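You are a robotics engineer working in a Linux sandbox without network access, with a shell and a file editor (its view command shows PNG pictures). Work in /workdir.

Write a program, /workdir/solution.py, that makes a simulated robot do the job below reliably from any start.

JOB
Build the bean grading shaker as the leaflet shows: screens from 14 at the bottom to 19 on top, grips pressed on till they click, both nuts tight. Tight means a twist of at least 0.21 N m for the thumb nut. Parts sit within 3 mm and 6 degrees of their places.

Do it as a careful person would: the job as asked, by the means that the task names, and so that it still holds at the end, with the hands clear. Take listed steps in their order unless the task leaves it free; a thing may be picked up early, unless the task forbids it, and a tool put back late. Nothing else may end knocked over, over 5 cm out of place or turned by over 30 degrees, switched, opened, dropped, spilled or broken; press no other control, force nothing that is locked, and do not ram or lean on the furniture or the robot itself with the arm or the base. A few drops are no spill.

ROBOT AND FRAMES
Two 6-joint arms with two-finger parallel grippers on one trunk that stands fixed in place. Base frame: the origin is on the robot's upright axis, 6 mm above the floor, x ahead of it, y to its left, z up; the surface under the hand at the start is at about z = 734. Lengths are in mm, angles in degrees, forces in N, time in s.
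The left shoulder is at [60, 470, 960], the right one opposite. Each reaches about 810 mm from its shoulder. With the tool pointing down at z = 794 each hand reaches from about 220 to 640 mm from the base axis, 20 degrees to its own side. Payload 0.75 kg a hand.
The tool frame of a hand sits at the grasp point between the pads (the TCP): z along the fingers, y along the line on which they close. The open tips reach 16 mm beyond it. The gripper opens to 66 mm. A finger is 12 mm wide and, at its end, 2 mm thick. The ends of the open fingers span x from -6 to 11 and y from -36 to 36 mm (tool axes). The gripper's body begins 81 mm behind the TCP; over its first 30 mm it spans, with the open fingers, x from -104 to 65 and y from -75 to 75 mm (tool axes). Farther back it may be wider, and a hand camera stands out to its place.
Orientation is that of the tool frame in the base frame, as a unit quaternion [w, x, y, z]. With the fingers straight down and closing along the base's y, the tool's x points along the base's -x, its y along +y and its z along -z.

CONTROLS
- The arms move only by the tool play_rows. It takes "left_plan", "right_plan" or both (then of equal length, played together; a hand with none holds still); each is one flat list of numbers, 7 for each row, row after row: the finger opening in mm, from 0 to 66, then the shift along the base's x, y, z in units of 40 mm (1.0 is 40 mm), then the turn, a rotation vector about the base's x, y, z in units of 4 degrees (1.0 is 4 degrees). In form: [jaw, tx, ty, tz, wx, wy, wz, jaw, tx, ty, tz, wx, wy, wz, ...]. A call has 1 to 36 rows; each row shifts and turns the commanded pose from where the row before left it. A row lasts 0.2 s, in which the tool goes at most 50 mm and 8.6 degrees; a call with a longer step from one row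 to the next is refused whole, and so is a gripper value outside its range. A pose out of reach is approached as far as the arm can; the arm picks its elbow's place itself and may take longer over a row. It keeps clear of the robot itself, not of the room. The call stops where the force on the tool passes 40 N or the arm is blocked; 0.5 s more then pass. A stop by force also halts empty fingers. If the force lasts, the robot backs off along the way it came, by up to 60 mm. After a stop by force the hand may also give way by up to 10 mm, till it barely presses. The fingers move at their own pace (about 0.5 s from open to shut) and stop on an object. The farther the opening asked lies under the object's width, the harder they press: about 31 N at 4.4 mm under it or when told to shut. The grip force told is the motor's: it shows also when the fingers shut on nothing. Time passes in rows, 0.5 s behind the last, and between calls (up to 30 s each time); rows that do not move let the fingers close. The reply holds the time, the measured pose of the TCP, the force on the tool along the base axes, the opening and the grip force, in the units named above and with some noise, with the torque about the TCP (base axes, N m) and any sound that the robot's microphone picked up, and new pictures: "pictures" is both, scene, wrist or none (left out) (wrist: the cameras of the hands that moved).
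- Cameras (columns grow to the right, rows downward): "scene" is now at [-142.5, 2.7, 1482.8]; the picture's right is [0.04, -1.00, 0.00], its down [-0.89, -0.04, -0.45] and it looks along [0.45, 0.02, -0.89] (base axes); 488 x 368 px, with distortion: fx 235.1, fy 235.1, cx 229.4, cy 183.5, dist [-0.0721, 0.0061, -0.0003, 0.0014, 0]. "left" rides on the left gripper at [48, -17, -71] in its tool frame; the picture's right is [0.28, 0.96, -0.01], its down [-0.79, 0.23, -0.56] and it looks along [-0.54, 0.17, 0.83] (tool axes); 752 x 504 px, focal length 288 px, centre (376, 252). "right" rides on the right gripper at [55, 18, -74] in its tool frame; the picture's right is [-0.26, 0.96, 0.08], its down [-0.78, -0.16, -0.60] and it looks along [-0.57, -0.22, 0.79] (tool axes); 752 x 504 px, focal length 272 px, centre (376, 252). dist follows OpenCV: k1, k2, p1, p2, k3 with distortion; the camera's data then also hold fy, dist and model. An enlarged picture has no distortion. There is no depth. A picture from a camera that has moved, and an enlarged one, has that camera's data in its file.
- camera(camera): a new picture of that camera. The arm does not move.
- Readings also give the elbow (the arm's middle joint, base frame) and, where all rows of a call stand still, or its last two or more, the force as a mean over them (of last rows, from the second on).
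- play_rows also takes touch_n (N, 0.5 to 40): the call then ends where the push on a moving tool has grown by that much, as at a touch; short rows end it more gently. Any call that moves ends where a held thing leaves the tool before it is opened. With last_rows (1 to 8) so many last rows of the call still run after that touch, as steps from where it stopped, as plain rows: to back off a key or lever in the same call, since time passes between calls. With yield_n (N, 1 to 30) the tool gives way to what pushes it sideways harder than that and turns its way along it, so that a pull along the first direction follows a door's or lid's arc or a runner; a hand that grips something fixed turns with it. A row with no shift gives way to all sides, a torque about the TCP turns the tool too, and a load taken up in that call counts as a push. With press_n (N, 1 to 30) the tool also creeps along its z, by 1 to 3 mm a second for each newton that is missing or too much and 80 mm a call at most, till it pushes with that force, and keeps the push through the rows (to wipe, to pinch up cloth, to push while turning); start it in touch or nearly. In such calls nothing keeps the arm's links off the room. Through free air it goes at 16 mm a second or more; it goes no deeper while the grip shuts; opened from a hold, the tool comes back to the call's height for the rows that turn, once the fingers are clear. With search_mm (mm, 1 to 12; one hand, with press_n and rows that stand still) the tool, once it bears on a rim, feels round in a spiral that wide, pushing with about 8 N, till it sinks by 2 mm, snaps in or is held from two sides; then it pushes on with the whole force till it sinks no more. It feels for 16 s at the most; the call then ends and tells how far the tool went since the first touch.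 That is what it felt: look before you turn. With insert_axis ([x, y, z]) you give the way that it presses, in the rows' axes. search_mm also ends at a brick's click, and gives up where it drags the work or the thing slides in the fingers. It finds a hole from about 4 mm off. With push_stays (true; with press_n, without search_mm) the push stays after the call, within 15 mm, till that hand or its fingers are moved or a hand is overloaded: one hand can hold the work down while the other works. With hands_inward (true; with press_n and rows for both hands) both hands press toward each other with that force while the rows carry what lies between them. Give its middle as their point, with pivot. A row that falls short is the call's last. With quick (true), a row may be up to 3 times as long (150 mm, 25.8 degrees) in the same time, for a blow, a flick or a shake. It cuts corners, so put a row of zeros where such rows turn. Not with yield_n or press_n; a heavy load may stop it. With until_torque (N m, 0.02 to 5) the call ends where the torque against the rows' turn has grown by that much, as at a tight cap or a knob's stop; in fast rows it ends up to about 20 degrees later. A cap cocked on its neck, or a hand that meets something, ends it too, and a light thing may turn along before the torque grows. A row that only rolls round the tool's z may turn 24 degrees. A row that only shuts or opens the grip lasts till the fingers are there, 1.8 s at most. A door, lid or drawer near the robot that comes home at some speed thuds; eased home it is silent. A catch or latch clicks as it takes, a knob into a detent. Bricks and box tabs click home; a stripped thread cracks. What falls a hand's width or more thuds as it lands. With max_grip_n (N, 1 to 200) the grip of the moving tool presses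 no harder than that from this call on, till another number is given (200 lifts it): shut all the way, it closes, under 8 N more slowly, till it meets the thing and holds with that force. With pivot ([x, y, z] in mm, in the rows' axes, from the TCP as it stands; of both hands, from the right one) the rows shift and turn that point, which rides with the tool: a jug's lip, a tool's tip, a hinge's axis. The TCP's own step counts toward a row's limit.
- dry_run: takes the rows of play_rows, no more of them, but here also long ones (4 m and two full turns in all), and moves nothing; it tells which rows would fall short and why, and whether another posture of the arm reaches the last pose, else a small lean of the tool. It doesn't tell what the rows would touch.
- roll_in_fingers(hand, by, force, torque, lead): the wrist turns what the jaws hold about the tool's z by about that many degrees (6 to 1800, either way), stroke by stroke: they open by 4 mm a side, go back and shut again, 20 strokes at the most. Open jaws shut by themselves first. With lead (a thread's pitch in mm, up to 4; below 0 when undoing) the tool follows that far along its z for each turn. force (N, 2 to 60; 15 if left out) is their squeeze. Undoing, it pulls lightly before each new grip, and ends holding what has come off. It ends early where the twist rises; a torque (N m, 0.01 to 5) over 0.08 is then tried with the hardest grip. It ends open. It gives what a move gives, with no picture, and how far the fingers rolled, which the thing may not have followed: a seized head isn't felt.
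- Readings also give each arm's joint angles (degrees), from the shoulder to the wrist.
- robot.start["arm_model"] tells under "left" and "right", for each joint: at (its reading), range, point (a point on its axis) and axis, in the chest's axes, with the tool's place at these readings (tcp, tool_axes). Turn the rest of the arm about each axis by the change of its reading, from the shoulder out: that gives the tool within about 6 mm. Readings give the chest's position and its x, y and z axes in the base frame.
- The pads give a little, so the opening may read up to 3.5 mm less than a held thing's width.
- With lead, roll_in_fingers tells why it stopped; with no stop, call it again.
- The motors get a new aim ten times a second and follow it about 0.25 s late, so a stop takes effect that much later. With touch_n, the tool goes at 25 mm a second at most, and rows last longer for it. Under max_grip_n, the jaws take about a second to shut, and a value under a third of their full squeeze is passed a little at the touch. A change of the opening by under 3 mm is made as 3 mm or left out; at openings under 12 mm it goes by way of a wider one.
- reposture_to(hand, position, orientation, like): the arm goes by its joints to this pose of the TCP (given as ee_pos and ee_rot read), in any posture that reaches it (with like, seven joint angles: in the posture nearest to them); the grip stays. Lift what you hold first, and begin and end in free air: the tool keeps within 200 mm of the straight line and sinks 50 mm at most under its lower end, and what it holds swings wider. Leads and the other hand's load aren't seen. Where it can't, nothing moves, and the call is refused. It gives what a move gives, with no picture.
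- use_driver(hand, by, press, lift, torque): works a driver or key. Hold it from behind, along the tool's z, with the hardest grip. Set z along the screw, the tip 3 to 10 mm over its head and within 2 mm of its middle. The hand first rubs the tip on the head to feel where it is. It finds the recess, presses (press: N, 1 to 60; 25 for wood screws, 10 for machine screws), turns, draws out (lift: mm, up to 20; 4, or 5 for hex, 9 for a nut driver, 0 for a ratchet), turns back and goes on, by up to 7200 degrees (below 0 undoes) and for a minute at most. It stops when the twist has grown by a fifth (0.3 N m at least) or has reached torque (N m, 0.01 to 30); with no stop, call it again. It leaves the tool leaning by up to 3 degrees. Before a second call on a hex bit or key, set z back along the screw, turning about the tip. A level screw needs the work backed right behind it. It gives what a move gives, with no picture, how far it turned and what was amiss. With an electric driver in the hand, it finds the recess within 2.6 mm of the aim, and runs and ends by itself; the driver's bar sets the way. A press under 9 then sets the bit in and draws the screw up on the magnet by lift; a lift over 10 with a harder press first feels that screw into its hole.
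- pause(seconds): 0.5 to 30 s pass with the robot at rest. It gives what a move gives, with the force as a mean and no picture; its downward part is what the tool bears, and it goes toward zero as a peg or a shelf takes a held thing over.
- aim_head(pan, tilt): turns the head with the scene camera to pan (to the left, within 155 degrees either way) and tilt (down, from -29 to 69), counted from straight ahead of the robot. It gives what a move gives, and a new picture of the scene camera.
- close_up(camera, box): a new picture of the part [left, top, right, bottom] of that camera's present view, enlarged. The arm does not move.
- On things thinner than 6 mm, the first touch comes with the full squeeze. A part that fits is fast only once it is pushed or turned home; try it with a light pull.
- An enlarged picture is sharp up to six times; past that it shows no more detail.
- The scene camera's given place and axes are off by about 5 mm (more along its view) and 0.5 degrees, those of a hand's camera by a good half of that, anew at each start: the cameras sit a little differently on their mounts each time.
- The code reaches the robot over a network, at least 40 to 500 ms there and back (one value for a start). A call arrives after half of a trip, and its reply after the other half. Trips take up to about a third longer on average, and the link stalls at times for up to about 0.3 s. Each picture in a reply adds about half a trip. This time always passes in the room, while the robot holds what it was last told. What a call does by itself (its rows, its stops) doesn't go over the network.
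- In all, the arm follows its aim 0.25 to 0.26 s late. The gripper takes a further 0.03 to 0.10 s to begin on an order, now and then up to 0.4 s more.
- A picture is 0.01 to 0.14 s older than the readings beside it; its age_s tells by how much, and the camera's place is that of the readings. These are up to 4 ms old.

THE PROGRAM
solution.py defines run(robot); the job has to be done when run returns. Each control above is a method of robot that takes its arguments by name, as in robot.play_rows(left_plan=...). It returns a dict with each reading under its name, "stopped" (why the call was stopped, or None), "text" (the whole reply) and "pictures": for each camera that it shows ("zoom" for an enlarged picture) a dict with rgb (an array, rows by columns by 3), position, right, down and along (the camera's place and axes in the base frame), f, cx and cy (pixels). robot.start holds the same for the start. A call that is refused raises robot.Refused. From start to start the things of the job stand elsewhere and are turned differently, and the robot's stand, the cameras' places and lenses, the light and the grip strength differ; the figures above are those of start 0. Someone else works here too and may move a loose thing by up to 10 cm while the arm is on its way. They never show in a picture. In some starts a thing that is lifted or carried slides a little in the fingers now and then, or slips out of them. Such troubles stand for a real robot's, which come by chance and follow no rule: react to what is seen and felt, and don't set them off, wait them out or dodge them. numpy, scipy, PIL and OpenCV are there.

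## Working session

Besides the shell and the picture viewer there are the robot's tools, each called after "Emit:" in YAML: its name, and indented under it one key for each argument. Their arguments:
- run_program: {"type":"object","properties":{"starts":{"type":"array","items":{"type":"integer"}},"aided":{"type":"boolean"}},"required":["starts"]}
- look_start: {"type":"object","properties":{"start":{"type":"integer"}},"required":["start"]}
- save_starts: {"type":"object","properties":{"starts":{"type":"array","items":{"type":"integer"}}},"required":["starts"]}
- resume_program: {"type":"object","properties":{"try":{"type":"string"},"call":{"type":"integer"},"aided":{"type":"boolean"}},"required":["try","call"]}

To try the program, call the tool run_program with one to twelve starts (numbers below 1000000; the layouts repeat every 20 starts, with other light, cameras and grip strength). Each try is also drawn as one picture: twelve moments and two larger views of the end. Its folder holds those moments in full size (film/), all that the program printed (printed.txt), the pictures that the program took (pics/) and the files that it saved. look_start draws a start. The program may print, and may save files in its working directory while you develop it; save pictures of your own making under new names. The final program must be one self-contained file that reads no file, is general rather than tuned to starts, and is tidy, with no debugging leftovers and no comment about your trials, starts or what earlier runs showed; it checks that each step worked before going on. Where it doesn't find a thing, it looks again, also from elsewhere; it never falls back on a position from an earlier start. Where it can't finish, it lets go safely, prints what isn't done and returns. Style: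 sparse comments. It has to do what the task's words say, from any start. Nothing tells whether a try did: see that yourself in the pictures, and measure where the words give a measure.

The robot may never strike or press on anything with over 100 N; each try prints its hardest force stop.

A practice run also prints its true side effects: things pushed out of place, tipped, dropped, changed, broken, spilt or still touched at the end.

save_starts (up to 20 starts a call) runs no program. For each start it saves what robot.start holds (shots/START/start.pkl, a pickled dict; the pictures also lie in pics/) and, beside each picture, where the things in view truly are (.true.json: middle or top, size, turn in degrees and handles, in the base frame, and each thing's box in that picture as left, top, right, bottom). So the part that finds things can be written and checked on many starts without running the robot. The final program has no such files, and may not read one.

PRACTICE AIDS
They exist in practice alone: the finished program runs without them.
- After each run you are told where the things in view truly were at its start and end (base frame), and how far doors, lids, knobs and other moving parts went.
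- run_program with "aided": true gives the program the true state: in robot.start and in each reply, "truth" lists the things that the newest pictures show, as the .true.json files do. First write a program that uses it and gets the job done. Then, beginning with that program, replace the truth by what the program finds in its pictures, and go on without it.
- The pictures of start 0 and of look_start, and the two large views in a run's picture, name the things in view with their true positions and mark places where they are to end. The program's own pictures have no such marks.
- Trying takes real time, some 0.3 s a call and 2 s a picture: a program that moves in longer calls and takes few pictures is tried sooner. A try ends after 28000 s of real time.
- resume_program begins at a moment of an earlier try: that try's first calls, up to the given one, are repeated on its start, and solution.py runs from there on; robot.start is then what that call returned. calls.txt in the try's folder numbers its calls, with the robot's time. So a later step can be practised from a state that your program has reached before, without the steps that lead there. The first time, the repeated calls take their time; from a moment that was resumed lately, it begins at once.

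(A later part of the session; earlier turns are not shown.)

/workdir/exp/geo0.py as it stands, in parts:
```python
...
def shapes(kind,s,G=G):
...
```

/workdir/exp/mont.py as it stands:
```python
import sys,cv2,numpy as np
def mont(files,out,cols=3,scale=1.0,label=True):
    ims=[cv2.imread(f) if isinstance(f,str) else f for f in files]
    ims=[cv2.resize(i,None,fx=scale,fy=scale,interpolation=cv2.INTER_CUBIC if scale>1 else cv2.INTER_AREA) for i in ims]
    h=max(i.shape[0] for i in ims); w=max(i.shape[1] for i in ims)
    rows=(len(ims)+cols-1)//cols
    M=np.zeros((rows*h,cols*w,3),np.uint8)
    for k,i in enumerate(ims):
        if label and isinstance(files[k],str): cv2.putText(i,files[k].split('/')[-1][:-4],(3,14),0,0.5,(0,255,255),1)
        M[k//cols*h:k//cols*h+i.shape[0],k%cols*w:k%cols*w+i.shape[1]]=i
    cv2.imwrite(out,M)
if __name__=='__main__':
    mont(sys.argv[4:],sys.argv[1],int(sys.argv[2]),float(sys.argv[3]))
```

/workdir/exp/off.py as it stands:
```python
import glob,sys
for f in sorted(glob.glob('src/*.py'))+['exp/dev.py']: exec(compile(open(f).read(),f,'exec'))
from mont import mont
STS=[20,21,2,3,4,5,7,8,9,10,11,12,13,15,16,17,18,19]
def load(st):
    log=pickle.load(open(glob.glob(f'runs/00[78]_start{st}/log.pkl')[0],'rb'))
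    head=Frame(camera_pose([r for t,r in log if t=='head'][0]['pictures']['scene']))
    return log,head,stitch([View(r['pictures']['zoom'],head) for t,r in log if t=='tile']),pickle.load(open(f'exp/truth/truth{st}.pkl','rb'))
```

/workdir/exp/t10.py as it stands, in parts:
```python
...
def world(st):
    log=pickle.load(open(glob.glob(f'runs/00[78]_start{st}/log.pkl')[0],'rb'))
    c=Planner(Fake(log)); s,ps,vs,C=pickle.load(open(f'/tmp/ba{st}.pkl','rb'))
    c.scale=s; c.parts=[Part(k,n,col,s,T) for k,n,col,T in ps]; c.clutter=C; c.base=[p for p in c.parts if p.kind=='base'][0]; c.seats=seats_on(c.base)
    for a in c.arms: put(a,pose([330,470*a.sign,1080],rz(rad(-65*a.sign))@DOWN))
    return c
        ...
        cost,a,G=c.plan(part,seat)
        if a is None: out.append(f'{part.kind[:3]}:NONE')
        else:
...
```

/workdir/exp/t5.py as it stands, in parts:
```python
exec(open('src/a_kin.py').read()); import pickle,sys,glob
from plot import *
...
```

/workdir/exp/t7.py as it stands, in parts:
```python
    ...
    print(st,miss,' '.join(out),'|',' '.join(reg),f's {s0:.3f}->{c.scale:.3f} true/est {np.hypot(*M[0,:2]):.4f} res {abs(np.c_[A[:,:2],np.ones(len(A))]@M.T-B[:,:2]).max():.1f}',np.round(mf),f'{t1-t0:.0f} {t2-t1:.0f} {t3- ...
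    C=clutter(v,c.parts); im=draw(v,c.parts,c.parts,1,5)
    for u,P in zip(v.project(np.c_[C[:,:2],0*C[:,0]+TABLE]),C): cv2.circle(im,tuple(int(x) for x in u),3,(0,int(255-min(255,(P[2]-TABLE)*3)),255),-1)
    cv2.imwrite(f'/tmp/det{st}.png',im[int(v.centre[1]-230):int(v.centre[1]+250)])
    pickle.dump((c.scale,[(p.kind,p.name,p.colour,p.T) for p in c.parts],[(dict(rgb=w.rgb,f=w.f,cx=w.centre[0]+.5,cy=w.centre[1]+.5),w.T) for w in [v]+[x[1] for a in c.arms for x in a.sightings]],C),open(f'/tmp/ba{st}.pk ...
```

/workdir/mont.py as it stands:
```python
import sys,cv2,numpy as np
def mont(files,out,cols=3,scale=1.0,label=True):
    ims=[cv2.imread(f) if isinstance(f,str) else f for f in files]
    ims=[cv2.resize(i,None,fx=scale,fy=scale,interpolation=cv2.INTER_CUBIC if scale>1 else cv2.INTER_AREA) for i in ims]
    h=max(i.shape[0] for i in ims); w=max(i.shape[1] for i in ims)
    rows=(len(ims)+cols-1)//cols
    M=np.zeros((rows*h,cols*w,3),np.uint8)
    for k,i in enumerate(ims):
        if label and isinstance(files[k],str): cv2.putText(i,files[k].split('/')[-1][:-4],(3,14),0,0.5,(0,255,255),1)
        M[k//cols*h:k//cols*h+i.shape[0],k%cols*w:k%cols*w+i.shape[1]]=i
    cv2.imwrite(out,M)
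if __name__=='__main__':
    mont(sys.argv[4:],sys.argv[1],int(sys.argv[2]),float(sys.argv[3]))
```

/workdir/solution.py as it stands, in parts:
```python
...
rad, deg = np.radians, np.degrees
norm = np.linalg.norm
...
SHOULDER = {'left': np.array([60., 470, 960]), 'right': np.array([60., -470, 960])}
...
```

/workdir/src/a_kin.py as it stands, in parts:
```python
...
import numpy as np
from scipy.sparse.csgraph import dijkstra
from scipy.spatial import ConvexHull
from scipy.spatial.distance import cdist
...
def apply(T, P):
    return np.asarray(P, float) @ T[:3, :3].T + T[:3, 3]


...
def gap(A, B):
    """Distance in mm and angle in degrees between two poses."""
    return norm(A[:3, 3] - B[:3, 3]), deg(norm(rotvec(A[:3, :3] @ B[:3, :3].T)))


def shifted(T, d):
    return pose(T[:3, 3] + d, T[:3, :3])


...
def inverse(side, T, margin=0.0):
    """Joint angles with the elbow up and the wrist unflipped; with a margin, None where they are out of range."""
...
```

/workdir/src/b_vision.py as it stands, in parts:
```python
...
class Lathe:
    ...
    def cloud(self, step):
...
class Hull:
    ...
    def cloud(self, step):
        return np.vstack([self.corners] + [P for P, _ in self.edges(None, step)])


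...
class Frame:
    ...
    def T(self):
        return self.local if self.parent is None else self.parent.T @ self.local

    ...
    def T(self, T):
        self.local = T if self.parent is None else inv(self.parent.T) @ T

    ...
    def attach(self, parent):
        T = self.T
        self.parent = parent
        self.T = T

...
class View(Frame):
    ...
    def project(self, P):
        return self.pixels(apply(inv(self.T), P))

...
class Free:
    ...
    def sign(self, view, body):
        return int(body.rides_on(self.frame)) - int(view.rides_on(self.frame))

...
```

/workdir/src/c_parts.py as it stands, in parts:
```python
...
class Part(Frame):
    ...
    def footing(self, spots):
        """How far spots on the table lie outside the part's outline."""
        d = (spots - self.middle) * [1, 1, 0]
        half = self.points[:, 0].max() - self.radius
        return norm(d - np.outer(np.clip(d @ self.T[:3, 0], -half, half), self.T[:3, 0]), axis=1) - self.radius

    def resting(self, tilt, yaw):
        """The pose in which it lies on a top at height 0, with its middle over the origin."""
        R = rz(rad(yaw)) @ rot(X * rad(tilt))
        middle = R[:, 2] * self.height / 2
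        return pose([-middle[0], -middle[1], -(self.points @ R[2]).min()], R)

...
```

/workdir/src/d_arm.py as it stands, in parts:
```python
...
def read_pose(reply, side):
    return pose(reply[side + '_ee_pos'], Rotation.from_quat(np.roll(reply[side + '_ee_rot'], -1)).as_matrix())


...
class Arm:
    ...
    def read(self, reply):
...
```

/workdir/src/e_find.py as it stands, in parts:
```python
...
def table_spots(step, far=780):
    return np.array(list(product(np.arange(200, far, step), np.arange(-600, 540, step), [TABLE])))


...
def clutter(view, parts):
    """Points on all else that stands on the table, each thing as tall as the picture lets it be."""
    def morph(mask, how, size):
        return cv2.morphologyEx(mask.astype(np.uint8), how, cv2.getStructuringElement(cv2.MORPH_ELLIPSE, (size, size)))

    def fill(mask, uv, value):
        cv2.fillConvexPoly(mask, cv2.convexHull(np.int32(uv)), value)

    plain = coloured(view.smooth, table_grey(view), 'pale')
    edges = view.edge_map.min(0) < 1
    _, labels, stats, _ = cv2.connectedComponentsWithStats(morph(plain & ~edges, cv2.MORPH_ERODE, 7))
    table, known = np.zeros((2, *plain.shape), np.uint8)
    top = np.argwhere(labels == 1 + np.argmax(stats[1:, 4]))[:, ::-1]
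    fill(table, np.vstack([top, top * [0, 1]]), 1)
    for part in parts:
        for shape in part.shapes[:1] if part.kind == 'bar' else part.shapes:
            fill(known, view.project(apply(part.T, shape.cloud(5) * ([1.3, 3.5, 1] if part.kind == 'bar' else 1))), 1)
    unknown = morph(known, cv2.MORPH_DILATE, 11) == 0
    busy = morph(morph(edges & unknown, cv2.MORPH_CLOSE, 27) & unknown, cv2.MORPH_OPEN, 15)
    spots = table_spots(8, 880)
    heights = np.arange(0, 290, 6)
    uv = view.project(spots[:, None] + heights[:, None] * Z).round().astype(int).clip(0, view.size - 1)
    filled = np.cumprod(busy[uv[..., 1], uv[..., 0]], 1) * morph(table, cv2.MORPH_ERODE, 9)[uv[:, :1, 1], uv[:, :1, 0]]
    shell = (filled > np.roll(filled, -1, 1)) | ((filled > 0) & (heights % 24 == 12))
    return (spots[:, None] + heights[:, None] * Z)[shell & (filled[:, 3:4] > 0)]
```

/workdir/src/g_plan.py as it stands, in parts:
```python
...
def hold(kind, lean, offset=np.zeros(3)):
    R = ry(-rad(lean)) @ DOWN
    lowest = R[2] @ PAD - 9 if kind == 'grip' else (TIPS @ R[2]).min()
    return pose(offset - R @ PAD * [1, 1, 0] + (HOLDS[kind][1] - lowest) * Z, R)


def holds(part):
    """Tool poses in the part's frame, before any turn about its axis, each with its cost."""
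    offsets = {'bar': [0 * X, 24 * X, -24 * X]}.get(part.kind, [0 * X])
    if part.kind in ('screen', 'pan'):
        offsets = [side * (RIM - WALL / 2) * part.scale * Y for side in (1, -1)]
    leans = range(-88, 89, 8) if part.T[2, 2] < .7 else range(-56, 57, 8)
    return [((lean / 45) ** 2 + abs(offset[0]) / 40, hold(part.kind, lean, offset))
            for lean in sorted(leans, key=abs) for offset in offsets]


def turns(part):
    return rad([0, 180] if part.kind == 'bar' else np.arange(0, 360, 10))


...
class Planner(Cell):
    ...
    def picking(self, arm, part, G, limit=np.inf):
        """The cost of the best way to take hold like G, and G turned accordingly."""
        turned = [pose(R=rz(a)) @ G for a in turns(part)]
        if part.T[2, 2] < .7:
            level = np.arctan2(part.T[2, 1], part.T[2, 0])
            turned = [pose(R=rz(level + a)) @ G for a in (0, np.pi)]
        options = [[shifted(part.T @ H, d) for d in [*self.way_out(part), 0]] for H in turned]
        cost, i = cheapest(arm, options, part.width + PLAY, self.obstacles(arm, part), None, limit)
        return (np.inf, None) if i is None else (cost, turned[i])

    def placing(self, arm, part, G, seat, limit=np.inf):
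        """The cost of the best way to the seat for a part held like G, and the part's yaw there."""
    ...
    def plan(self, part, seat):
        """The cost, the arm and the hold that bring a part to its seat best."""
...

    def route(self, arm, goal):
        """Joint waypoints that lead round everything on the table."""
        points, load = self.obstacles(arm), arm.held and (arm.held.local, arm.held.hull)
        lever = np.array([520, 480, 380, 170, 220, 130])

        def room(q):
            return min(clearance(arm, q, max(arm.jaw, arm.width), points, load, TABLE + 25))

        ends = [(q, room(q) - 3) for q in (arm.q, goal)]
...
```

```bash
cd /workdir && export OPENBLAS_NUM_THREADS=1
cat > exp/t11.py <<'EOF'
__name__='x'; exec(open('exp/t10.py').read())
st=int(sys.argv[1]); c=world(st)
for k,seat in enumerate(c.seats):
    part=min([p for p in c.parts if p.name==seat.name and p.parent is None],key=lambda p:p.p[1]*np.sign(seat.local[0,3]))
    if str(k) in sys.argv[2:]:
        print(part.name,part.p,part.T[:3,2],seat.p,deg(np.arctan2(seat.T[1,0],seat.T[0,0])))
        for a in c.arms:
            row=[]
            for cost,G in sorted(holds(part),key=lambda h:-h[1][2,0]):
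                lean=deg(np.arccos(-G[2,2]))*np.sign(-G[2,0]); C=c.clutter
                p=c.picking(a,part,G)[0]; q=c.placing(a,part,G,seat)[0]; c.clutter=C[:0]; p2=c.picking(a,part,G)[0]; c.clutter=C
                if min(p2,q)<99: row.append(f'{lean:+.0f}:{p:.0f}/{p2:.0f},{q:.0f}'.replace('inf','-'))
            print(a.side,' '.join(row))
    part.attach(c.base); part.T=seat.T; seat.part=part
EOF
python3 exp/t11.py 20 0 1 10; python3 exp/t11.py 21 1;  (python3 exp/t10.py 2 3 4 5 7 8 9 10 > /tmp/a.txt 2>&1 &  python3 exp/t10.py 11 12 13 15 16 17 18 19 > /tmp/b.txt 2>&1; wait); cat /tmp/a.txt /tmp/b.txt | sed -E 's/ e[0-9]+ [0-9]+//g; s/ \| / /g'
```

```text
grip [414.46 236.2  750.74] [-0.98  0.19  0.1 ] [470.28 -13.17 754.36] -100.40639618631207
left -88:-/0,- -80:4/0,- -72:-/1,- -64:-/2,- -48:-/-,3 -40:-/-,0 -32:-/-,1 -24:-/-,3 -16:-/-,6 +48:-/-,1 +56:-/-,1 +64:-/-,4 +72:-/1,- +80:5/0,- +88:-/0,-
right 
grip [ 392.19 -521.5   750.74] [0.6  0.79 0.1 ] [ 433.03 -216.01  754.36] -100.40639618631207
left 
right -88:4/4,- -56:-/-,5 -48:-/-,2 -40:-/-,2 -32:-/-,4 -24:-/-,5 -16:-/-,5 +48:-/-,1 +56:-/-,0 +64:-/-,1 +88:5/5,-
clamp bar [360.81 -78.2  745.84] [ 0.01 -0.    1.  ] [ 451.65 -114.59  982.93] -100.40639618631207
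left -32:6/6,- -24:7/7,- +32:5/5,- +40:6/6,-
right -56:-/-,5 -56:-/-,0 -48:-/-,3 -48:-/-,0 -48:-/-,2 -40:-/-,2 -40:-/-,0 -40:-/-,1 -32:-/-,1 -32:-/-,0 -32:-/-,0 -24:-/-,0 -24:-/-,0 -24:-/-,1 -16:-/-,2 -16:-/-,1 -16:-/-,4 -8:-/-,6 -8:-/-,3 +8:-/-,3 +16:-/-,3 +16:-/-,5 +16:-/-,1 +24:-/-,1 +24:-/-,5 +24:-/-,0 +32:-/-,0 +32:-/-,0 +40:-/-,2 +40:-/-,0 +48:-/-,3 +48:-/-,0 +56:-/-,4 +56:-/-,6 +56:-/-,0
grip [ 348.68 -355.95  749.98] [-0.85 -0.51  0.1 ] [ 437.62 -119.99  753.32] -87.25215783185565
left 
right -88:-/0,- -80:-/2,- -56:-/-,6 -48:-/-,2 -40:-/-,1 -32:-/-,4 -24:-/-,3 -16:-/-,4 -8:-/-,6 +48:-/-,1 +56:-/-,3 +64:-/-,5 +80:-/3,-
2 gr:l+56 3.2 gri:NONE pa:r-32 2.5 sc:l+0 0.8 sc:r-40 1.4 sc:l-40 1.2 sc:r+40 3.4 sc:l+32 0.7 sc:r-40 1.1 li:l-24 0.4 ba:l-40 4.5 bu:l+24 0.3 bu:r+32 0.7 nu:l+24 0.3 nu:r-32 0.7 6s 6s 14343
3 gri:NONE gr:r-48 4.0 pa:r-40 2.1 sc:l-40 1.4 sc:r-40 1.5 sc:l-40 2.4 sc:r+40 1.8 sc:l+32 0.8 sc:r-40 1.3 li:l-32 0.7 ba:l-40 4.9 bu:l+32 0.6 bu:r+32 1.4 nu:l+32 0.5 nu:r+32 0.6 6s 5s 12430
4 gr:l-40 1.3 gr:r+64 2.4 pa:r+0 0.8 sc:l+48 7.9 sc:r+0 0.8 sc:r+56 4.9X sc:r+0 1.9 sc:l+56 7.9 sc:r+0 0.0 li:r-32 1.0 ba:r-32 2.0 bu:l+48 3.7 bu:r-8 0.1 nu:l+48 4.0 nu:r-16 0.2 6s 7s 13951
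5 gr:l-40 4.0 gr:r+56 2.2 pa:r-40 2.1 sc:l-40 2.2 sc:r-40 1.9 sc:l-40 4.0 sc:r+32 3.2 sc:l+32 1.6 sc:r-40 1.6 li:l-32 0.7 ba:r+48 4.7 bu:l+40 2.3 bu:r+24 0.4 nu:l+32 0.5 nu:r+24 0.4 5s 2s 1752
7 gr:l+64 3.9 gr:r+56 5.0 pa:r-40 2.6 sc:l+0 0.9 sc:r-40 1.8 sc:l-40 3.0 sc:l+48 3.5 sc:l+32 0.7 sc:r+48 1.9 li:l-32 0.5 ba:l+40 3.0 bu:l+24 0.6 bu:r+32 0.7 nu:l+24 0.7 nu:r+40 0.8 6s 4s 14956
8 gr:l-48 2.2 gri:NONE pa:r-40 2.1 sc:l-24 2.7 sc:r-40 1.6 sc:l-40 2.5 sc:r+48 3.5 sc:l+32 1.4 sc:r+48 1.6 li:l+40 0.8 ba:r-40 3.6 bu:l-32 0.7 bu:r+32 0.6 nu:l+32 1.4 nu:r+32 0.6 5s 2s 1723
9 gr:l+56 3.6 gri:NONE pa:r-40 3.0 sc:l+48 5.2 sc:r-40 1.2 sc:l+48 5.8 sc:r+40 2.9 sc:l+48 4.8 sc:r-32 1.2 li:r-32 0.5 ba:r+40 3.1 bu:l+40 1.2 bu:r+32 0.5 nu:l+40 1.3 nu:r-32 1.0 5s 3s 9222
10 gr:l-40 3.1 gri:NONE pa:r+48 3.8 sc:l+0 1.5 sc:r-40 2.2 sc:l-40 2.4 sc:r+48 4.1 sc:l+24 1.1 sc:r+48 2.1 li:l-24 0.5 bar:NONE bu:l+40 2.4 bu:r+32 0.8 nu:l+32 1.2 nu:r+32 0.6 6s 4s 13423
11 gri:NONE gri:NONE pa:r-40 2.0 sc:l+56 11.3 sc:r+0 1.4 scr:NONE sc:r+32 2.8 sc:l+56 7.8 sc:r+0 0.0 li:r+8 0.1 ba:r+16 1.8 buf:NONE bu:r-16 0.1 nut:NONE nu:r-16 0.2 6s 3s 12175
12 gri:NONE gr:r+64 7.1 pa:r-40 3.0 sc:l+48 8.6 sc:r-40 1.4 sc:l+56 8.0 sc:r+40 5.2 sc:l+56 7.8 sc:r+32 1.0 li:r+32 0.7 ba:l+56 7.8 buf:NONE bu:r+40 0.8 nu:l+40 2.3 nu:r+40 1.5 5s 2s 7680
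13 gr:l+56 4.5 gr:r+64 3.0 pa:r-40 2.2 sc:l-40 4.4 sc:r+0 0.8 sc:l+48 3.8 sc:r-32 3.8 sc:l+48 3.7 sc:r+24 0.5 li:r+24 0.4 ba:r-32 3.0 bu:l+40 1.2 bu:r-32 1.5 nu:l+40 1.6 nu:r+24 0.4 5s 3s 8882
15 gr:l+56 2.6 gri:NONE pa:l-40 2.4 sc:l+0 1.5 sc:r+48 3.2 sc:l-40 2.5 scr:NONE sc:l+0 0.4 sc:r+48 3.2 li:l-16 0.3 ba:r+56 7.2 bu:l+16 0.1 bu:r+40 1.4 nu:l+16 0.1 nu:r+40 1.4 6s 3s 12897
16 gr:l+56 2.6 gr:r+64 2.9 pa:r-40 2.8 sc:l+0 1.2 sc:r-40 1.7 sc:l-40 2.8 sc:r+40 3.7 sc:l+32 0.8 sc:r+40 1.2 li:l-32 0.5 ba:r-40 12.2 bu:l-24 0.4 bu:r+40 0.8 nu:l-24 0.4 nu:r+40 0.8 6s 5s 11954
17 gri:NONE gr:r+56 2.5 pa:r-40 1.6 sc:l+48 6.5 sc:r+0 1.5 sc:l+48 6.7 sc:r+8 4.0 sc:l+56 5.2 sc:r+0 0.0 li:r+16 0.1 ba:r-24 1.1 bu:l+40 2.9 bu:r-32 0.6 nu:l+40 1.7 nu:r+16 0.1 6s 4s 14747
18 gri:NONE gr:r+56 7.3 pa:r-40 1.9 sc:l-32 3.9 sc:r-40 1.3 sc:l+48 5.7 sc:r+40 3.3 sc:l+40 1.6 sc:r-40 1.3 li:l+48 1.5 ba:l+48 6.8 bu:l+40 0.8 bu:r+32 0.7 nu:l+40 1.0 nu:r+32 1.5 5s 2s 11031
19 gri:NONE gri:NONE pa:r+0 2.6 sc:l-40 3.2 sc:r-40 1.9 sc:l+48 6.2 sc:r+32 3.0 sc:l+48 2.6 sc:r-32 1.0 li:l+48 2.0 ba:l+56 8.2 bu:r+40 5.1 bu:r+24 0.3 nu:l+40 2.1 nu:r-32 1.4 6s 4s 13598
```

```bash
cd /workdir && python3 mont.py /tmp/m.png 2 0.62 /tmp/det20.png /tmp/det21.png /tmp/det2.png /tmp/det5.png /tmp/det8.png /tmp/det11.png /tmp/det12.png /tmp/det15.png /tmp/det19.png /tmp/det17.png
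```

```text
(no output)
```

View /tmp/m.png

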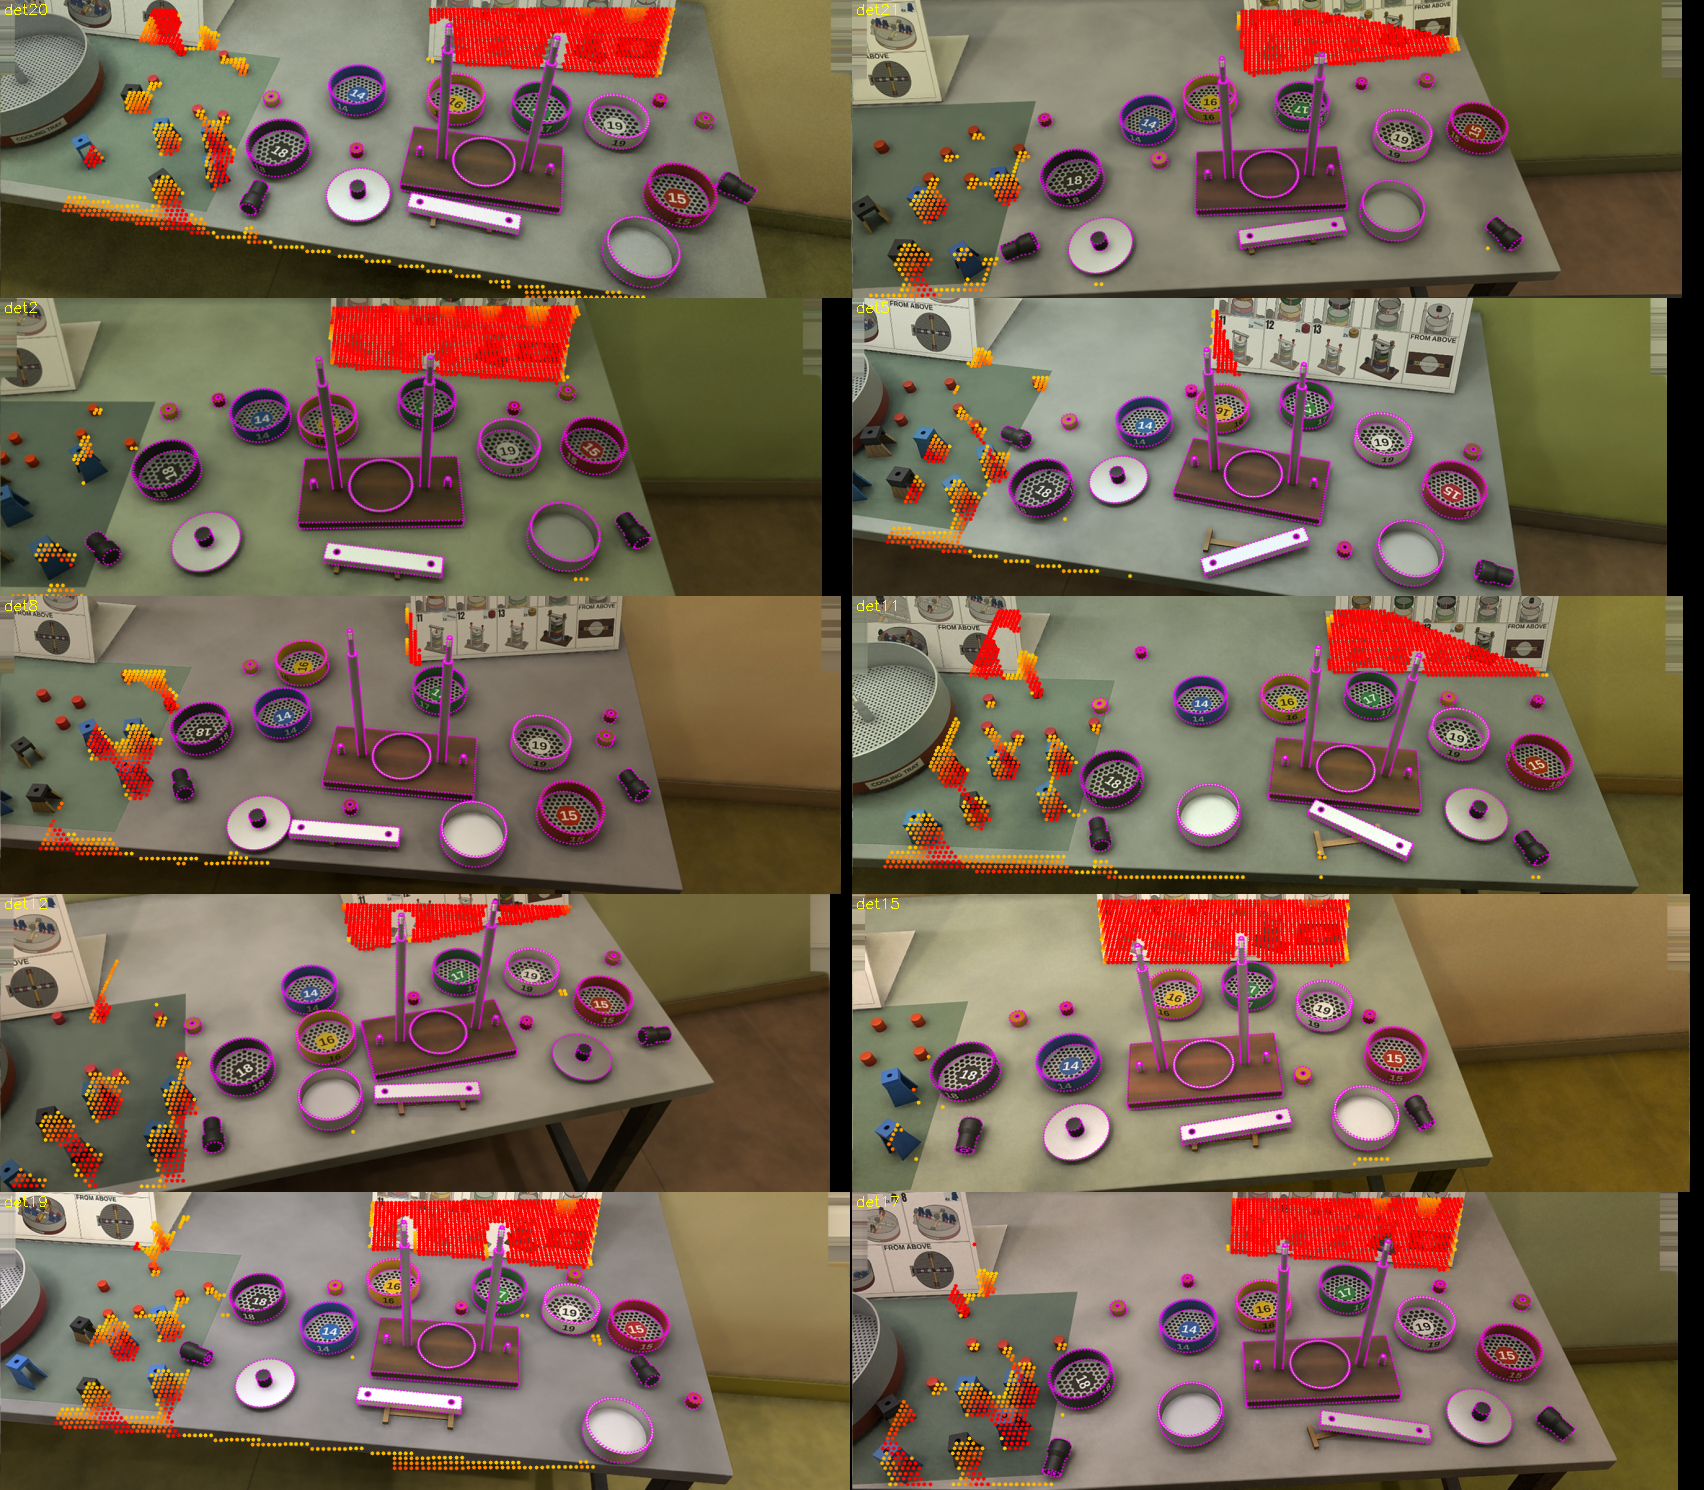

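```bash
cd /workdir && python3 - <<'EOF'
s=open('src/e_find.py').read()
s=s.replace('''    """Points on all else that stands on the table, each thing as tall as the picture lets it be."""''','''    """Points on all else that stands there, as tall as the picture lets it be, and the spots that aren't bare table."""''')
old=s[s.index("    table, known = np.zeros((2,"):]
s=s.replace(old,'''    table, wider, known = np.zeros((3, *plain.shape), np.uint8)
    top = np.argwhere(labels == 1 + np.argmax(stats[1:, 4]))[:, ::-1]
    fill(table, top, 1)
    fill(wider, np.vstack([top, top * [0, 1], top * [.85, 0]]), 1)
    for part in sorted(parts, key=lambda p: p.kind == 'bar'):
        ribs = part.kind == 'bar' and part.parent is None
        for shape in part.shapes[:1] if ribs else part.shapes:
            fill(known, view.project(apply(part.T, shape.cloud(5) * ([1.3, 3.5, 1] if ribs else 1))), 1 + ribs)
    unknown = morph(known, cv2.MORPH_DILATE, 11) == 0
    busy = morph(morph(edges & unknown, cv2.MORPH_CLOSE, 27) & unknown, cv2.MORPH_OPEN, 15)
    spots = table_spots(9, 850)
    grid = spots.reshape(len(np.unique(spots[:, 0])), -1, 1, 3) + np.arange(0, 290, 9)[:, None] * Z
    u, v = np.moveaxis(view.project(grid).round().astype(int).clip(0, view.size - 1), -1, 0)
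    filled = np.cumprod(busy[v, u], 2) * morph(wider, cv2.MORPH_ERODE, 15)[v, u][..., :1]
    filled = binary_opening(filled, np.ones((2, 2, 3)))
    uneven = (table == 0) | (busy > 0) | (known == 2) | (unknown & ~plain)
    return grid[filled & ~binary_erosion(filled, border_value=1)], grid[:, :, 0][uneven[v, u][..., 0]]
''')
open('src/e_find.py','w').write(s)
s=open('src/a_kin.py').read()
s=s.replace("from scipy.sparse","from scipy.ndimage import binary_erosion, binary_opening\nfrom scipy.sparse")
open('src/a_kin.py','w').write(s)
s=open('src/g_plan.py').read()
old=s[s.index("    leans = range(-88"):s.index("def turns(")]
s=s.replace(old,'''    tilt = deg(np.arccos(part.T[2, 2].clip(-1, 1)))
    found = [((.6 * lean ** 2 + .4 * (abs(lean) - tilt) ** 2) / 2000 + abs(offset[0]) / 40, hold(part.kind, lean, offset))
             for lean in range(-136, 137, 8) for offset in offsets if abs(abs(lean) - tilt) < 60]
    return sorted(found, key=lambda item: item[0])


''')
s=s.replace("[0 * X, 24 * X, -24 * X]","np.outer([0, 20, -20, 38, -38], X)")
s=s.replace("        if part.T[2, 2] < .7:\n            level","        if abs(part.T[2, 2]) < .7:\n            level")
s=s.replace("""            level = np.arctan2(part.T[2, 1], part.T[2, 0])
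""","""            level = np.arctan2(part.T[2, 1], part.T[2, 0]) + np.arctan2(G[0, 1], G[1, 1])
""")
s=s.replace('''    def route(self, arm, goal):''','''    def free_places(self, part, count):
        """Some poses in which the part could be laid on bare table."""
        spots = self.rng.permutation(table_spots(14))
        rests = [part.resting(84 * (part.kind == 'grip'), yaw) for yaw in self.rng.uniform(0, 360, 40)]
        poses = [shifted(rests[i % 40], spot) for i, spot in enumerate(spots)]
        free = np.ones(len(spots), bool)
        for x in np.array([-1, 0, 1]) * (part.points[:, 0].max() - part.radius):
            P = spots + x * np.array(poses)[:, :3, 0]
            gaps = [p.footing(P) - 6 for p in self.parts if p is not part] + [KDTree(self.uneven).query(P)[0]]
            free &= np.min(gaps, 0) > max(part.radius, 25) + 14
        return [poses[i] for i in np.flatnonzero(free)[:count]]

    def relay(self, part, seat, limit):
        """The arm, the hold and the free place by way of which a part gets to its seat at less than the given cost."""
        def few(costs):
            ranked = sorted(costs, key=lambda item: item[0])
            return [item for arm in self.arms for item in [c for c in ranked if c[1] is arm and c[0] < limit][:5]]

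        def easiest(ways, limit):
            best = (np.inf, None, None)
            for cost, arm, G in ways:
                cost += .6 * self.picking(arm, part, G, (min(limit, best[0]) - cost) / .6)[0]
                best = min(best, (cost, arm, G), key=lambda item: item[0])
            return best

        start, best = part.T, None
        firsts = [(arm, self.picking(arm, part, G)) for (_, G), arm in product(holds(part), self.arms)]
        firsts = few([(.6 * cost + 1.5 * (1 + (start @ G)[2, 2]), arm, G) for arm, (cost, G) in firsts if G is not None])
        places = self.free_places(part, 220 if part.kind in ('grip', 'bar') else 35)
        part.T = part.resting(84 * (part.kind == 'grip'), 0)
        lasts = few([(cost + self.placing(arm, part, G, seat)[0], arm, G)
                     for (cost, G), arm in product(holds(part), self.arms)])
        for part.T in places:
            cost = easiest(lasts, limit)[0] + gap(start, part.T)[0] / 400
            first, arm, G = easiest(firsts, limit - cost)
            if cost + first < limit:
                limit, best = cost + first, (arm, G, part.T)
        part.T = start
        return best

    def route(self, arm, goal):''')
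open('src/g_plan.py','w').write(s)
s=open('src/a_kin.py').read()
s=s.replace("import ConvexHull","import ConvexHull, KDTree")
open('src/a_kin.py','w').write(s)
s=open('exp/t7.py').read()
s=s.replace("C=clutter(v,c.parts)","C,U=clutter(v,c.parts)").replace("for x in a.sightings]],C)","for x in a.sightings]],(C,U))")
open('exp/t7.py','w').write(s)
s=open('exp/t10.py').read()
s=s.replace("c.clutter=C;","c.clutter,c.uneven=C;")
s=s.replace("""        if a is None: out""","""        if cost>5:
            r=c.relay(part,seat,cost-2.5)
            if r:
                out.append(f'[{cost:.0f} {r[0].side[0]}>{r[2][0,3]:.0f},{r[2][1,3]:.0f}]'); part.T=r[2]; cost,a,G=c.plan(part,seat)
        if a is None: out""")
open('exp/t10.py','w').write(s)
EOF
export OPENBLAS_NUM_THREADS=1
(python3 exp/t7.py 20 21 2 3 4 5 7 8 9 > /tmp/a.txt 2>&1 &  python3 exp/t7.py 10 11 12 13 15 16 17 18 19 > /tmp/b.txt 2>&1; wait); tail -3 /tmp/a.txt | cut -c1-150
(python3 exp/t10.py 20 21 2 3 4 5 7 8 9  > /tmp/a.txt 2>&1 &  python3 exp/t10.py 10 11 12 13 15 16 17 18 19 > /tmp/b.txt 2>&1; wait); cat /tmp/a.txt /tmp/b.txt | sed -E 's/ e[0-9]+ [0-9]+//g; s/ \| / /g; s/[a-z]{2}:[lr][-+][0-9]+ [0-3]\.[0-9] /. /g'
```

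```text
7 0 .90 .85 .84 .75 .78 .85 .95 .89 .00 .98 .99 .90 .00 .96 .98 .96 | .89 .93 .92 .89 .91 .93 .91 .89 s 1.020->1.026 true/est 0.9983 res 0.7 [ 7. 13.]
8 0 .95 .86 .84 .93 .78 .81 .95 .91 .00 .00 .89 .83 .00 .00 .00 .00 | .87 .95 .93 .91 .86 .92 .95 .88 s 0.982->0.979 true/est 0.9930 res 0.6 [13. 12.]
9 0 .94 .86 .87 .95 .88 .79 .94 .90 .00 .97 .90 .82 .00 .98 .00 .98 | .86 .90 .89 .88 .90 .91 .92 .90 s 0.998->0.995 true/est 0.9977 res 0.8 [14.  7.]
src/g_plan.py:174: RuntimeWarning: invalid value encountered in scalar subtract
  first, arm, G = easiest(firsts, limit - cost)
Traceback (most recent call last):
  File "/workdir/exp/t10.py", line 20, in <module>
    r=c.relay(part,seat,cost-2.5)
  File "src/g_plan.py", line 174, in relay
    first, arm, G = easiest(firsts, limit - cost)
                    ~~~~~~~^^^^^^^^^^^^^^^^^^^^^^
  File "src/g_plan.py", line 161, in easiest
    cost += .6 * self.picking(arm, part, G, (min(limit, best[0]) - cost) / .6)[0]
                 ~~~~~~~~~~~~^^^^^^^^^^^^^^^^^^^^^^^^^^^^^^^^^^^^^^^^^^^^^^^^^
  File "src/g_plan.py", line 113, in picking
    cost, i = cheapest(arm, options, part.width + PLAY, self.obstacles(arm, part), None, limit)
              ~~~~~~~~^^^^^^^^^^^^^^^^^^^^^^^^^^^^^^^^^^^^^^^^^^^^^^^^^^^^^^^^^^^^^^^^^^^^^^^^^
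  File "src/g_plan.py", line 85, in cheapest
    body, fine = clearance(arm, q, jaw, points, load)
                 ~~~~~~~~~^^^^^^^^^^^^^^^^^^^^^^^^^^^
  File "src/g_plan.py", line 57, in clearance
    T = arm.place(q)
  File "src/d_arm.py", line 82, in place
    return self.trim @ self.modelled(q)
                       ~~~~~~~~~~~~~^^^
  File "src/d_arm.py", line 78, in modelled
    return WORK @ twist(e[18:]) @ inv(WORK) @ forward(self.side, q + e[:6] + e[6:12] * own_weight(self.side, q))
                                                                 ~~^~~~~~~
TypeError: unsupported operand type(s) for +: 'NoneType' and 'float'
src/g_plan.py:174: RuntimeWarning: invalid value encountered in scalar subtract
  first, arm, G = easiest(firsts, limit - cost)
10 . gri:NONE . . . . sc:r+48 4.1 . . . [7 r>410,-194] . . . . . 9s 3s 5129
Traceback (most recent call last):
  File "/workdir/exp/t10.py", line 20, in <module>
    r=c.relay(part,seat,cost-2.5)
  File "src/g_plan.py", line 174, in relay
    first, arm, G = easiest(firsts, limit - cost)
                    ~~~~~~~^^^^^^^^^^^^^^^^^^^^^^
  File "src/g_plan.py", line 161, in easiest
    cost += .6 * self.picking(arm, part, G, (min(limit, best[0]) - cost) / .6)[0]
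                 ~~~~~~~~~~~~^^^^^^^^^^^^^^^^^^^^^^^^^^^^^^^^^^^^^^^^^^^^^^^^^
  File "src/g_plan.py", line 113, in picking
    cost, i = cheapest(arm, options, part.width + PLAY, self.obstacles(arm, part), None, limit)
              ~~~~~~~~^^^^^^^^^^^^^^^^^^^^^^^^^^^^^^^^^^^^^^^^^^^^^^^^^^^^^^^^^^^^^^^^^^^^^^^^^
  File "src/g_plan.py", line 85, in cheapest
    body, fine = clearance(arm, q, jaw, points, load)
                 ~~~~~~~~~^^^^^^^^^^^^^^^^^^^^^^^^^^^
  File "src/g_plan.py", line 57, in clearance
    T = arm.place(q)
  File "src/d_arm.py", line 82, in place
    return self.trim @ self.modelled(q)
                       ~~~~~~~~~~~~~^^^
  File "src/d_arm.py", line 78, in modelled
    return WORK @ twist(e[18:]) @ inv(WORK) @ forward(self.side, q + e[:6] + e[6:12] * own_weight(self.side, q))
                                                                 ~~^~~~~~~
TypeError: unsupported operand type(s) for +: 'NoneType' and 'float'
```

```bash
cd /workdir && sed -i 's/r=c.relay(part,seat,cost-2.5)/r=c.relay(part,seat,min(cost,30)-2.5)/' exp/t10.py && export OPENBLAS_NUM_THREADS=1
cat > exp/plan_all.sh <<'EOF'
export OPENBLAS_NUM_THREADS=1
(python3 exp/t10.py 20 21 2 3 4 5 7 8 9  > /tmp/a.txt 2>&1 &  python3 exp/t10.py 10 11 12 13 15 16 17 18 19 > /tmp/b.txt 2>&1; wait); cat /tmp/a.txt /tmp/b.txt | sed -E 's/ e[0-9]+ [0-9]+//g; s/ \| / /g; s/[a-z]{2}:[lr][-+][0-9]+ [0-3]\.[0-9] /. /g' | tail -30
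EOF
sh exp/plan_all.sh
```

```text
20 [inf l>362,208] . [inf r>473,-436] . . sc:l+48 8.6 . sc:r-32 6.2 . sc:l+48 5.1 . . ba:r-40 5.1 . . . . 16s 5s 6398
21 . [inf r>410,-311] . . . . . . . . . . . . . . 6s 3s 3380
2 . [inf r>308,-134] . . . . . . . . . . . . . . 7s 5s 5888
3 [10 l>427,383] . . . . . . . . . . . . . . . 7s 3s 5780
4 . . . sc:l+48 7.9 . sc:r+56 5.0 . [8 l>508,44] . . . . . . nu:l+48 4.0 . 10s 3s 6559
5 gri:NONE . . . . sc:l-40 4.0 . . . . . . . . . 6s 2s 2222
7 . gr:r+56 4.6 . . . . . . . . . . . . . 5s 3s 4784
8 . gri:NONE . . . . . . . . . . . . . 6s 2s 1508
9 . [inf r>424,-366] . . sc:l+48 5.2 . sc:l+48 5.8 . sc:l+48 4.8 . . . . . . . 10s 2s 4386
10 . gri:NONE . . . . sc:r+48 4.1 . . . [7 r>410,-194] . . . . . 9s 3s 5129
11 . [inf r>362,-454] . . [11 l>354,44] . . scr:NONE . [8 l>382,44] . . . . buf:NONE . [inf l>354,30] . . 19s 3s 5770
12 gri:NONE [6 r>502,-410] . . sc:l+48 8.6 . sc:l+56 8.0 sc:r+40 5.2 [8 l>438,128] sc:r+48 4.0 . . ba:l+48 6.1 buf:NONE . . . 17s 2s 3726
13 . . . sc:l-40 4.4 . . . . . . . . . . . 5s 2s 3316
15 . gri:NONE . . . . scr:NONE . . . ba:r+48 6.2 . . . . 10s 2s 6030
16 . . . . . . . . . . [9 l>326,212] . . . . . 7s 2s 6242
17 [inf l>330,227] . . . [7 l>368,100] . . [7 l>340,72] . sc:r+8 4.0 [5 l>326,72] . . . . . . . . 17s 3s 5867
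18 [inf l>395,302] . [7 r>354,-185] . . . . sc:l+48 5.7 . . . . ba:l+48 5.5 . . . . 11s 2s 4070
19 [inf l>462,331] . [inf r>347,-189] . . . . sc:l+48 6.2 . . . . ba:l+48 7.6 bu:r+48 4.1 . . . 11s 3s 5712
```

```bash
cd /workdir && export OPENBLAS_NUM_THREADS=1; python3 exp/t11.py 5 0; python3 exp/t11.py 8 1; python3 exp/t11.py 10 1; python3 exp/t11.py 12 0 11; python3 exp/t11.py 15 1 6; python3 exp/t11.py 11 5 11; python3 - <<'EOF'
import pickle
s=pickle.load(open('/workdir/shots/3/start.pkl','rb'))
print([ (j['range']) for j in (s['arm_model']['left']['joints'] if 'joints' in s['arm_model']['left'] else [])], s['arm_model']['left'].keys())
EOF
```

```text
grip [526.   410.2  749.92] [-0.47 -0.88  0.1 ] [451.04  85.47 753.24] -102.6261333510738
left -88:-/0,- -96:-/0,- -80:-/0,- -104:-/0,- -72:-/0,- -112:-/0,- -64:-/0,- -120:-/0,- -56:-/0,- -128:-/6,- -48:-/0,2 -40:-/3,0 -32:-/-,2 -24:-/-,1 +136:-/3,- +48:-/3,1 +128:-/1,- +56:-/0,1 +120:-/0,- +64:-/0,4 +112:-/0,- +72:-/0,- +104:-/0,- +80:-/0,- +96:-/0,- +88:-/0,-
right 
grip [ 429.02 -344.07  750.17] [-0.95 -0.31  0.1 ] [446.77 -88.52 753.56] -96.56185512871295
left 
right -88:0/0,- -96:0/0,- -80:0/0,- -104:0/0,- -72:2/2,- -112:0/0,- -120:2/2,- -128:6/6,- -40:-/-,2 -32:-/-,3 -24:-/-,3 +48:-/-,1 +56:-/-,1 +64:-/-,4 +72:-/-,7
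grip [ 271.64 -291.36  750.09] [0.29 0.95 0.1 ] [416.85 -60.41 753.46] -98.03284381229368
left 
right -56:-/-,7 -48:-/-,4 -40:-/-,1 -32:-/-,1 +48:-/-,1 +56:-/-,2 +64:-/-,3 +72:-/-,4
grip [336.72 280.67 750.24] [-0.95 -0.29  0.1 ] [483.35  36.48 753.66] -77.05358966616599
left -88:-/0,- -96:-/0,- -80:-/0,- -104:-/0,- -72:-/1,- -112:-/2,- -64:-/1,- -56:-/1,- -48:-/1,3 -40:-/2,1 -32:-/6,2 +40:-/6,- +136:-/4,- +48:-/1,1 +128:-/1,- +56:-/1,6 +120:-/0,- +64:-/1,7 +112:-/0,- +72:-/1,- +104:-/0,- +80:-/1,- +96:-/0,- +88:-/0,-
right 
buffer [597.   -20.39 738.  ] [0. 0. 1.] [490.98   3.27 985.19] -77.05358966616599
left -56:-/-,0 -48:-/-,0 -40:-/-,2 -32:-/-,6 +32:-/-,6 +40:-/-,1 +48:-/-,0 +56:-/-,0
right -56:-/-,0 -48:-/-,0 -40:-/-,2 +40:-/-,2 +48:-/-,0 +56:-/-,0
grip [ 327.87 -247.31  750.16] [0.93 0.36 0.1 ] [443.12 -11.61 753.56] -84.24423659328404
left 
right -56:-/-,8 -40:-/-,2 -32:-/-,2 +48:-/-,1 +56:-/-,0 +64:-/-,1 +72:-/-,7
screen 17 [608.31  16.97 738.  ] [-0. -0.  1.] [433.29  85.93 861.18] -84.24423659328404
left -56:-/-,2 -56:-/-,1 -48:-/-,1 -48:-/-,1 -40:-/-,1 -40:-/-,1 -32:-/-,3 -32:-/-,3 -24:-/-,5 -24:-/-,6 -8:-/-,5 -8:-/-,6 +0:-/-,2 +0:-/-,1 +8:-/-,3 +8:-/-,2 +24:-/-,6 +24:-/-,6 +32:-/-,2 +32:-/-,2 +40:-/-,1 +40:-/-,1 +48:-/-,1 +48:-/-,1 +56:-/-,1 +56:-/-,2
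right -56:-/-,8 -56:-/-,1 -48:-/-,9 -48:-/-,1 -40:-/-,3 -32:-/-,7 +32:-/-,7 +40:-/-,4 +48:-/-,2 +48:-/-,9 +56:-/-,1 +56:-/-,8
screen 16 [600.74 -58.29 738.  ] [-0.  0.  1.] [ 442.03 -145.55  833.72] -97.0248048631494
left -56:-/-,6 -48:-/-,8 +48:-/-,9 +56:-/-,6
right -56:-/-,1 -56:-/-,3 -48:-/-,1 -48:-/-,2 -40:-/-,1 -40:-/-,2 -32:-/-,2 -32:-/-,2 -24:-/-,5 -24:-/-,5 -16:-/-,5 +0:-/-,1 +0:-/-,3 +8:-/-,3 +8:-/-,3 +40:-/-,6 +40:-/-,3 +48:-/-,2 +48:-/-,1 +56:-/-,2 +56:-/-,1
buffer [735.17 220.29 738.  ] [0. 0. 1.] [449.84 -82.21 982.17] -97.0248048631494
left -56:-/-,1 -48:-/-,2 +48:-/-,2 +56:-/-,1
right -56:-/-,0 -48:-/-,0 -40:-/-,0 -32:-/-,0 -24:-/-,1 -16:-/-,2 +16:-/-,2 +24:-/-,0 +32:-/-,0 +40:-/-,0 +48:-/-,0 +56:-/-,0
[] dict_keys(['at', 'range', 'point', 'axis', 'slides', 'tcp', 'tool_axes'])
```

```bash
cd /workdir && python3 - <<'EOF'
exec(open('exp/off.py').read())
s=pickle.load(open('/workdir/shots/3/start.pkl','rb'))
m=s['arm_model']['left']
for k in m: print(k,m[k])
print(deg(inverse('left',read_pose(s,'left'),None)))
import json
for st in range(20):
    tr=pickle.load(open(f'exp/truth/truth{st if st>1 else st+20}.pkl','rb')) if st not in (6,14) else []
    for t in tr:
        if t['name'].split()[-1] in('buffer','nut','grip','screen','lid','pan','bar'):
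            d=min(norm(np.array(t['centre'][:2])-S[:2]) for S in SHOULDER.values())
            if d>(690 if t['size'][0]>90 else 620): print(st,t['name'],t['centre'],round(d))
EOF
```

```text
at [33.37, 6.46, 0.0, 82.04, -0.01, 92.23, 33.22]
range [[-175.0, 175.0], [-104.0, 70.0], [0.0, 0.0], [2.0, 178.0], [-175.0, 175.0], [-105.0, 126.0], [-175.0, 175.0]]
point [[60.0, 470.0, -48.1], [60.0, 470.0, 0.0], [60.0, 470.0, 0.0], [137.6, 418.9, 291.4], [304.6, 308.9, 296.6], [388.0, 253.9, 299.3], [386.9, 254.7, 194.5]]
axis [[0.0, 0.0, -1.0], [0.5501, 0.8351, 0.0], [0.0, 0.0, 0.0], [0.5501, 0.8351, 0.0], [-0.8348, 0.5499, -0.0262], [0.5501, 0.8351, 0.0001], [0.0105, -0.0071, 0.9999]]
slides [False, False, False, False, False, False, False]
tcp [386.0, 255.3, 99.5]
tool_axes [[-1.0, 0.0018, 0.0098], [0.0019, 1.0, 0.0071], [-0.0097, 0.0071, -0.9999]]
[-33.4    6.45  82.04   0.07  92.24 -33.28]
1 rubber buffer [642.0, -202.0, 738.0] 641
4 thumb nut [624.0, 196.0, 756.0] 627
5 rubber buffer [631.0, 107.0, 739.0] 677
7 yellow grading screen [690.0, 180.0, 749.0] 694
8 green grading screen [616.0, -55.0, 752.0] 694
8 thumb nut [689.0, 292.0, 742.0] 654
9 yellow grading screen [692.0, 177.0, 756.0] 697
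9 thumb nut [684.0, -327.0, 746.0] 640
10 green grading screen [612.0, -40.0, 756.0] 700
10 rubber buffer [683.0, 209.0, 747.0] 675
10 thumb nut [696.0, 418.0, 747.0] 638
11 rubber buffer [721.0, 226.0, 744.0] 705
12 green grading screen [649.0, -108.0, 758.0] 691
12 rubber buffer [591.0, -26.0, 748.0] 692
12 thumb nut [702.0, -403.0, 748.0] 645
13 rubber buffer [687.0, -315.0, 754.0] 646
13 thumb nut [638.0, 236.0, 754.0] 624
15 green grading screen [607.0, 13.0, 757.0] 713
16 yellow grading screen [694.0, 161.0, 754.0] 705
16 green grading screen [604.0, -35.0, 754.0] 697
17 rubber buffer [626.0, 126.0, 738.0] 662
18 thumb nut [703.0, -386.0, 744.0] 648
19 yellow grading screen [618.0, 41.0, 755.0] 704
19 rubber buffer [565.0, -77.0, 746.0] 640
19 thumb nut [617.0, 146.0, 746.0] 644
```

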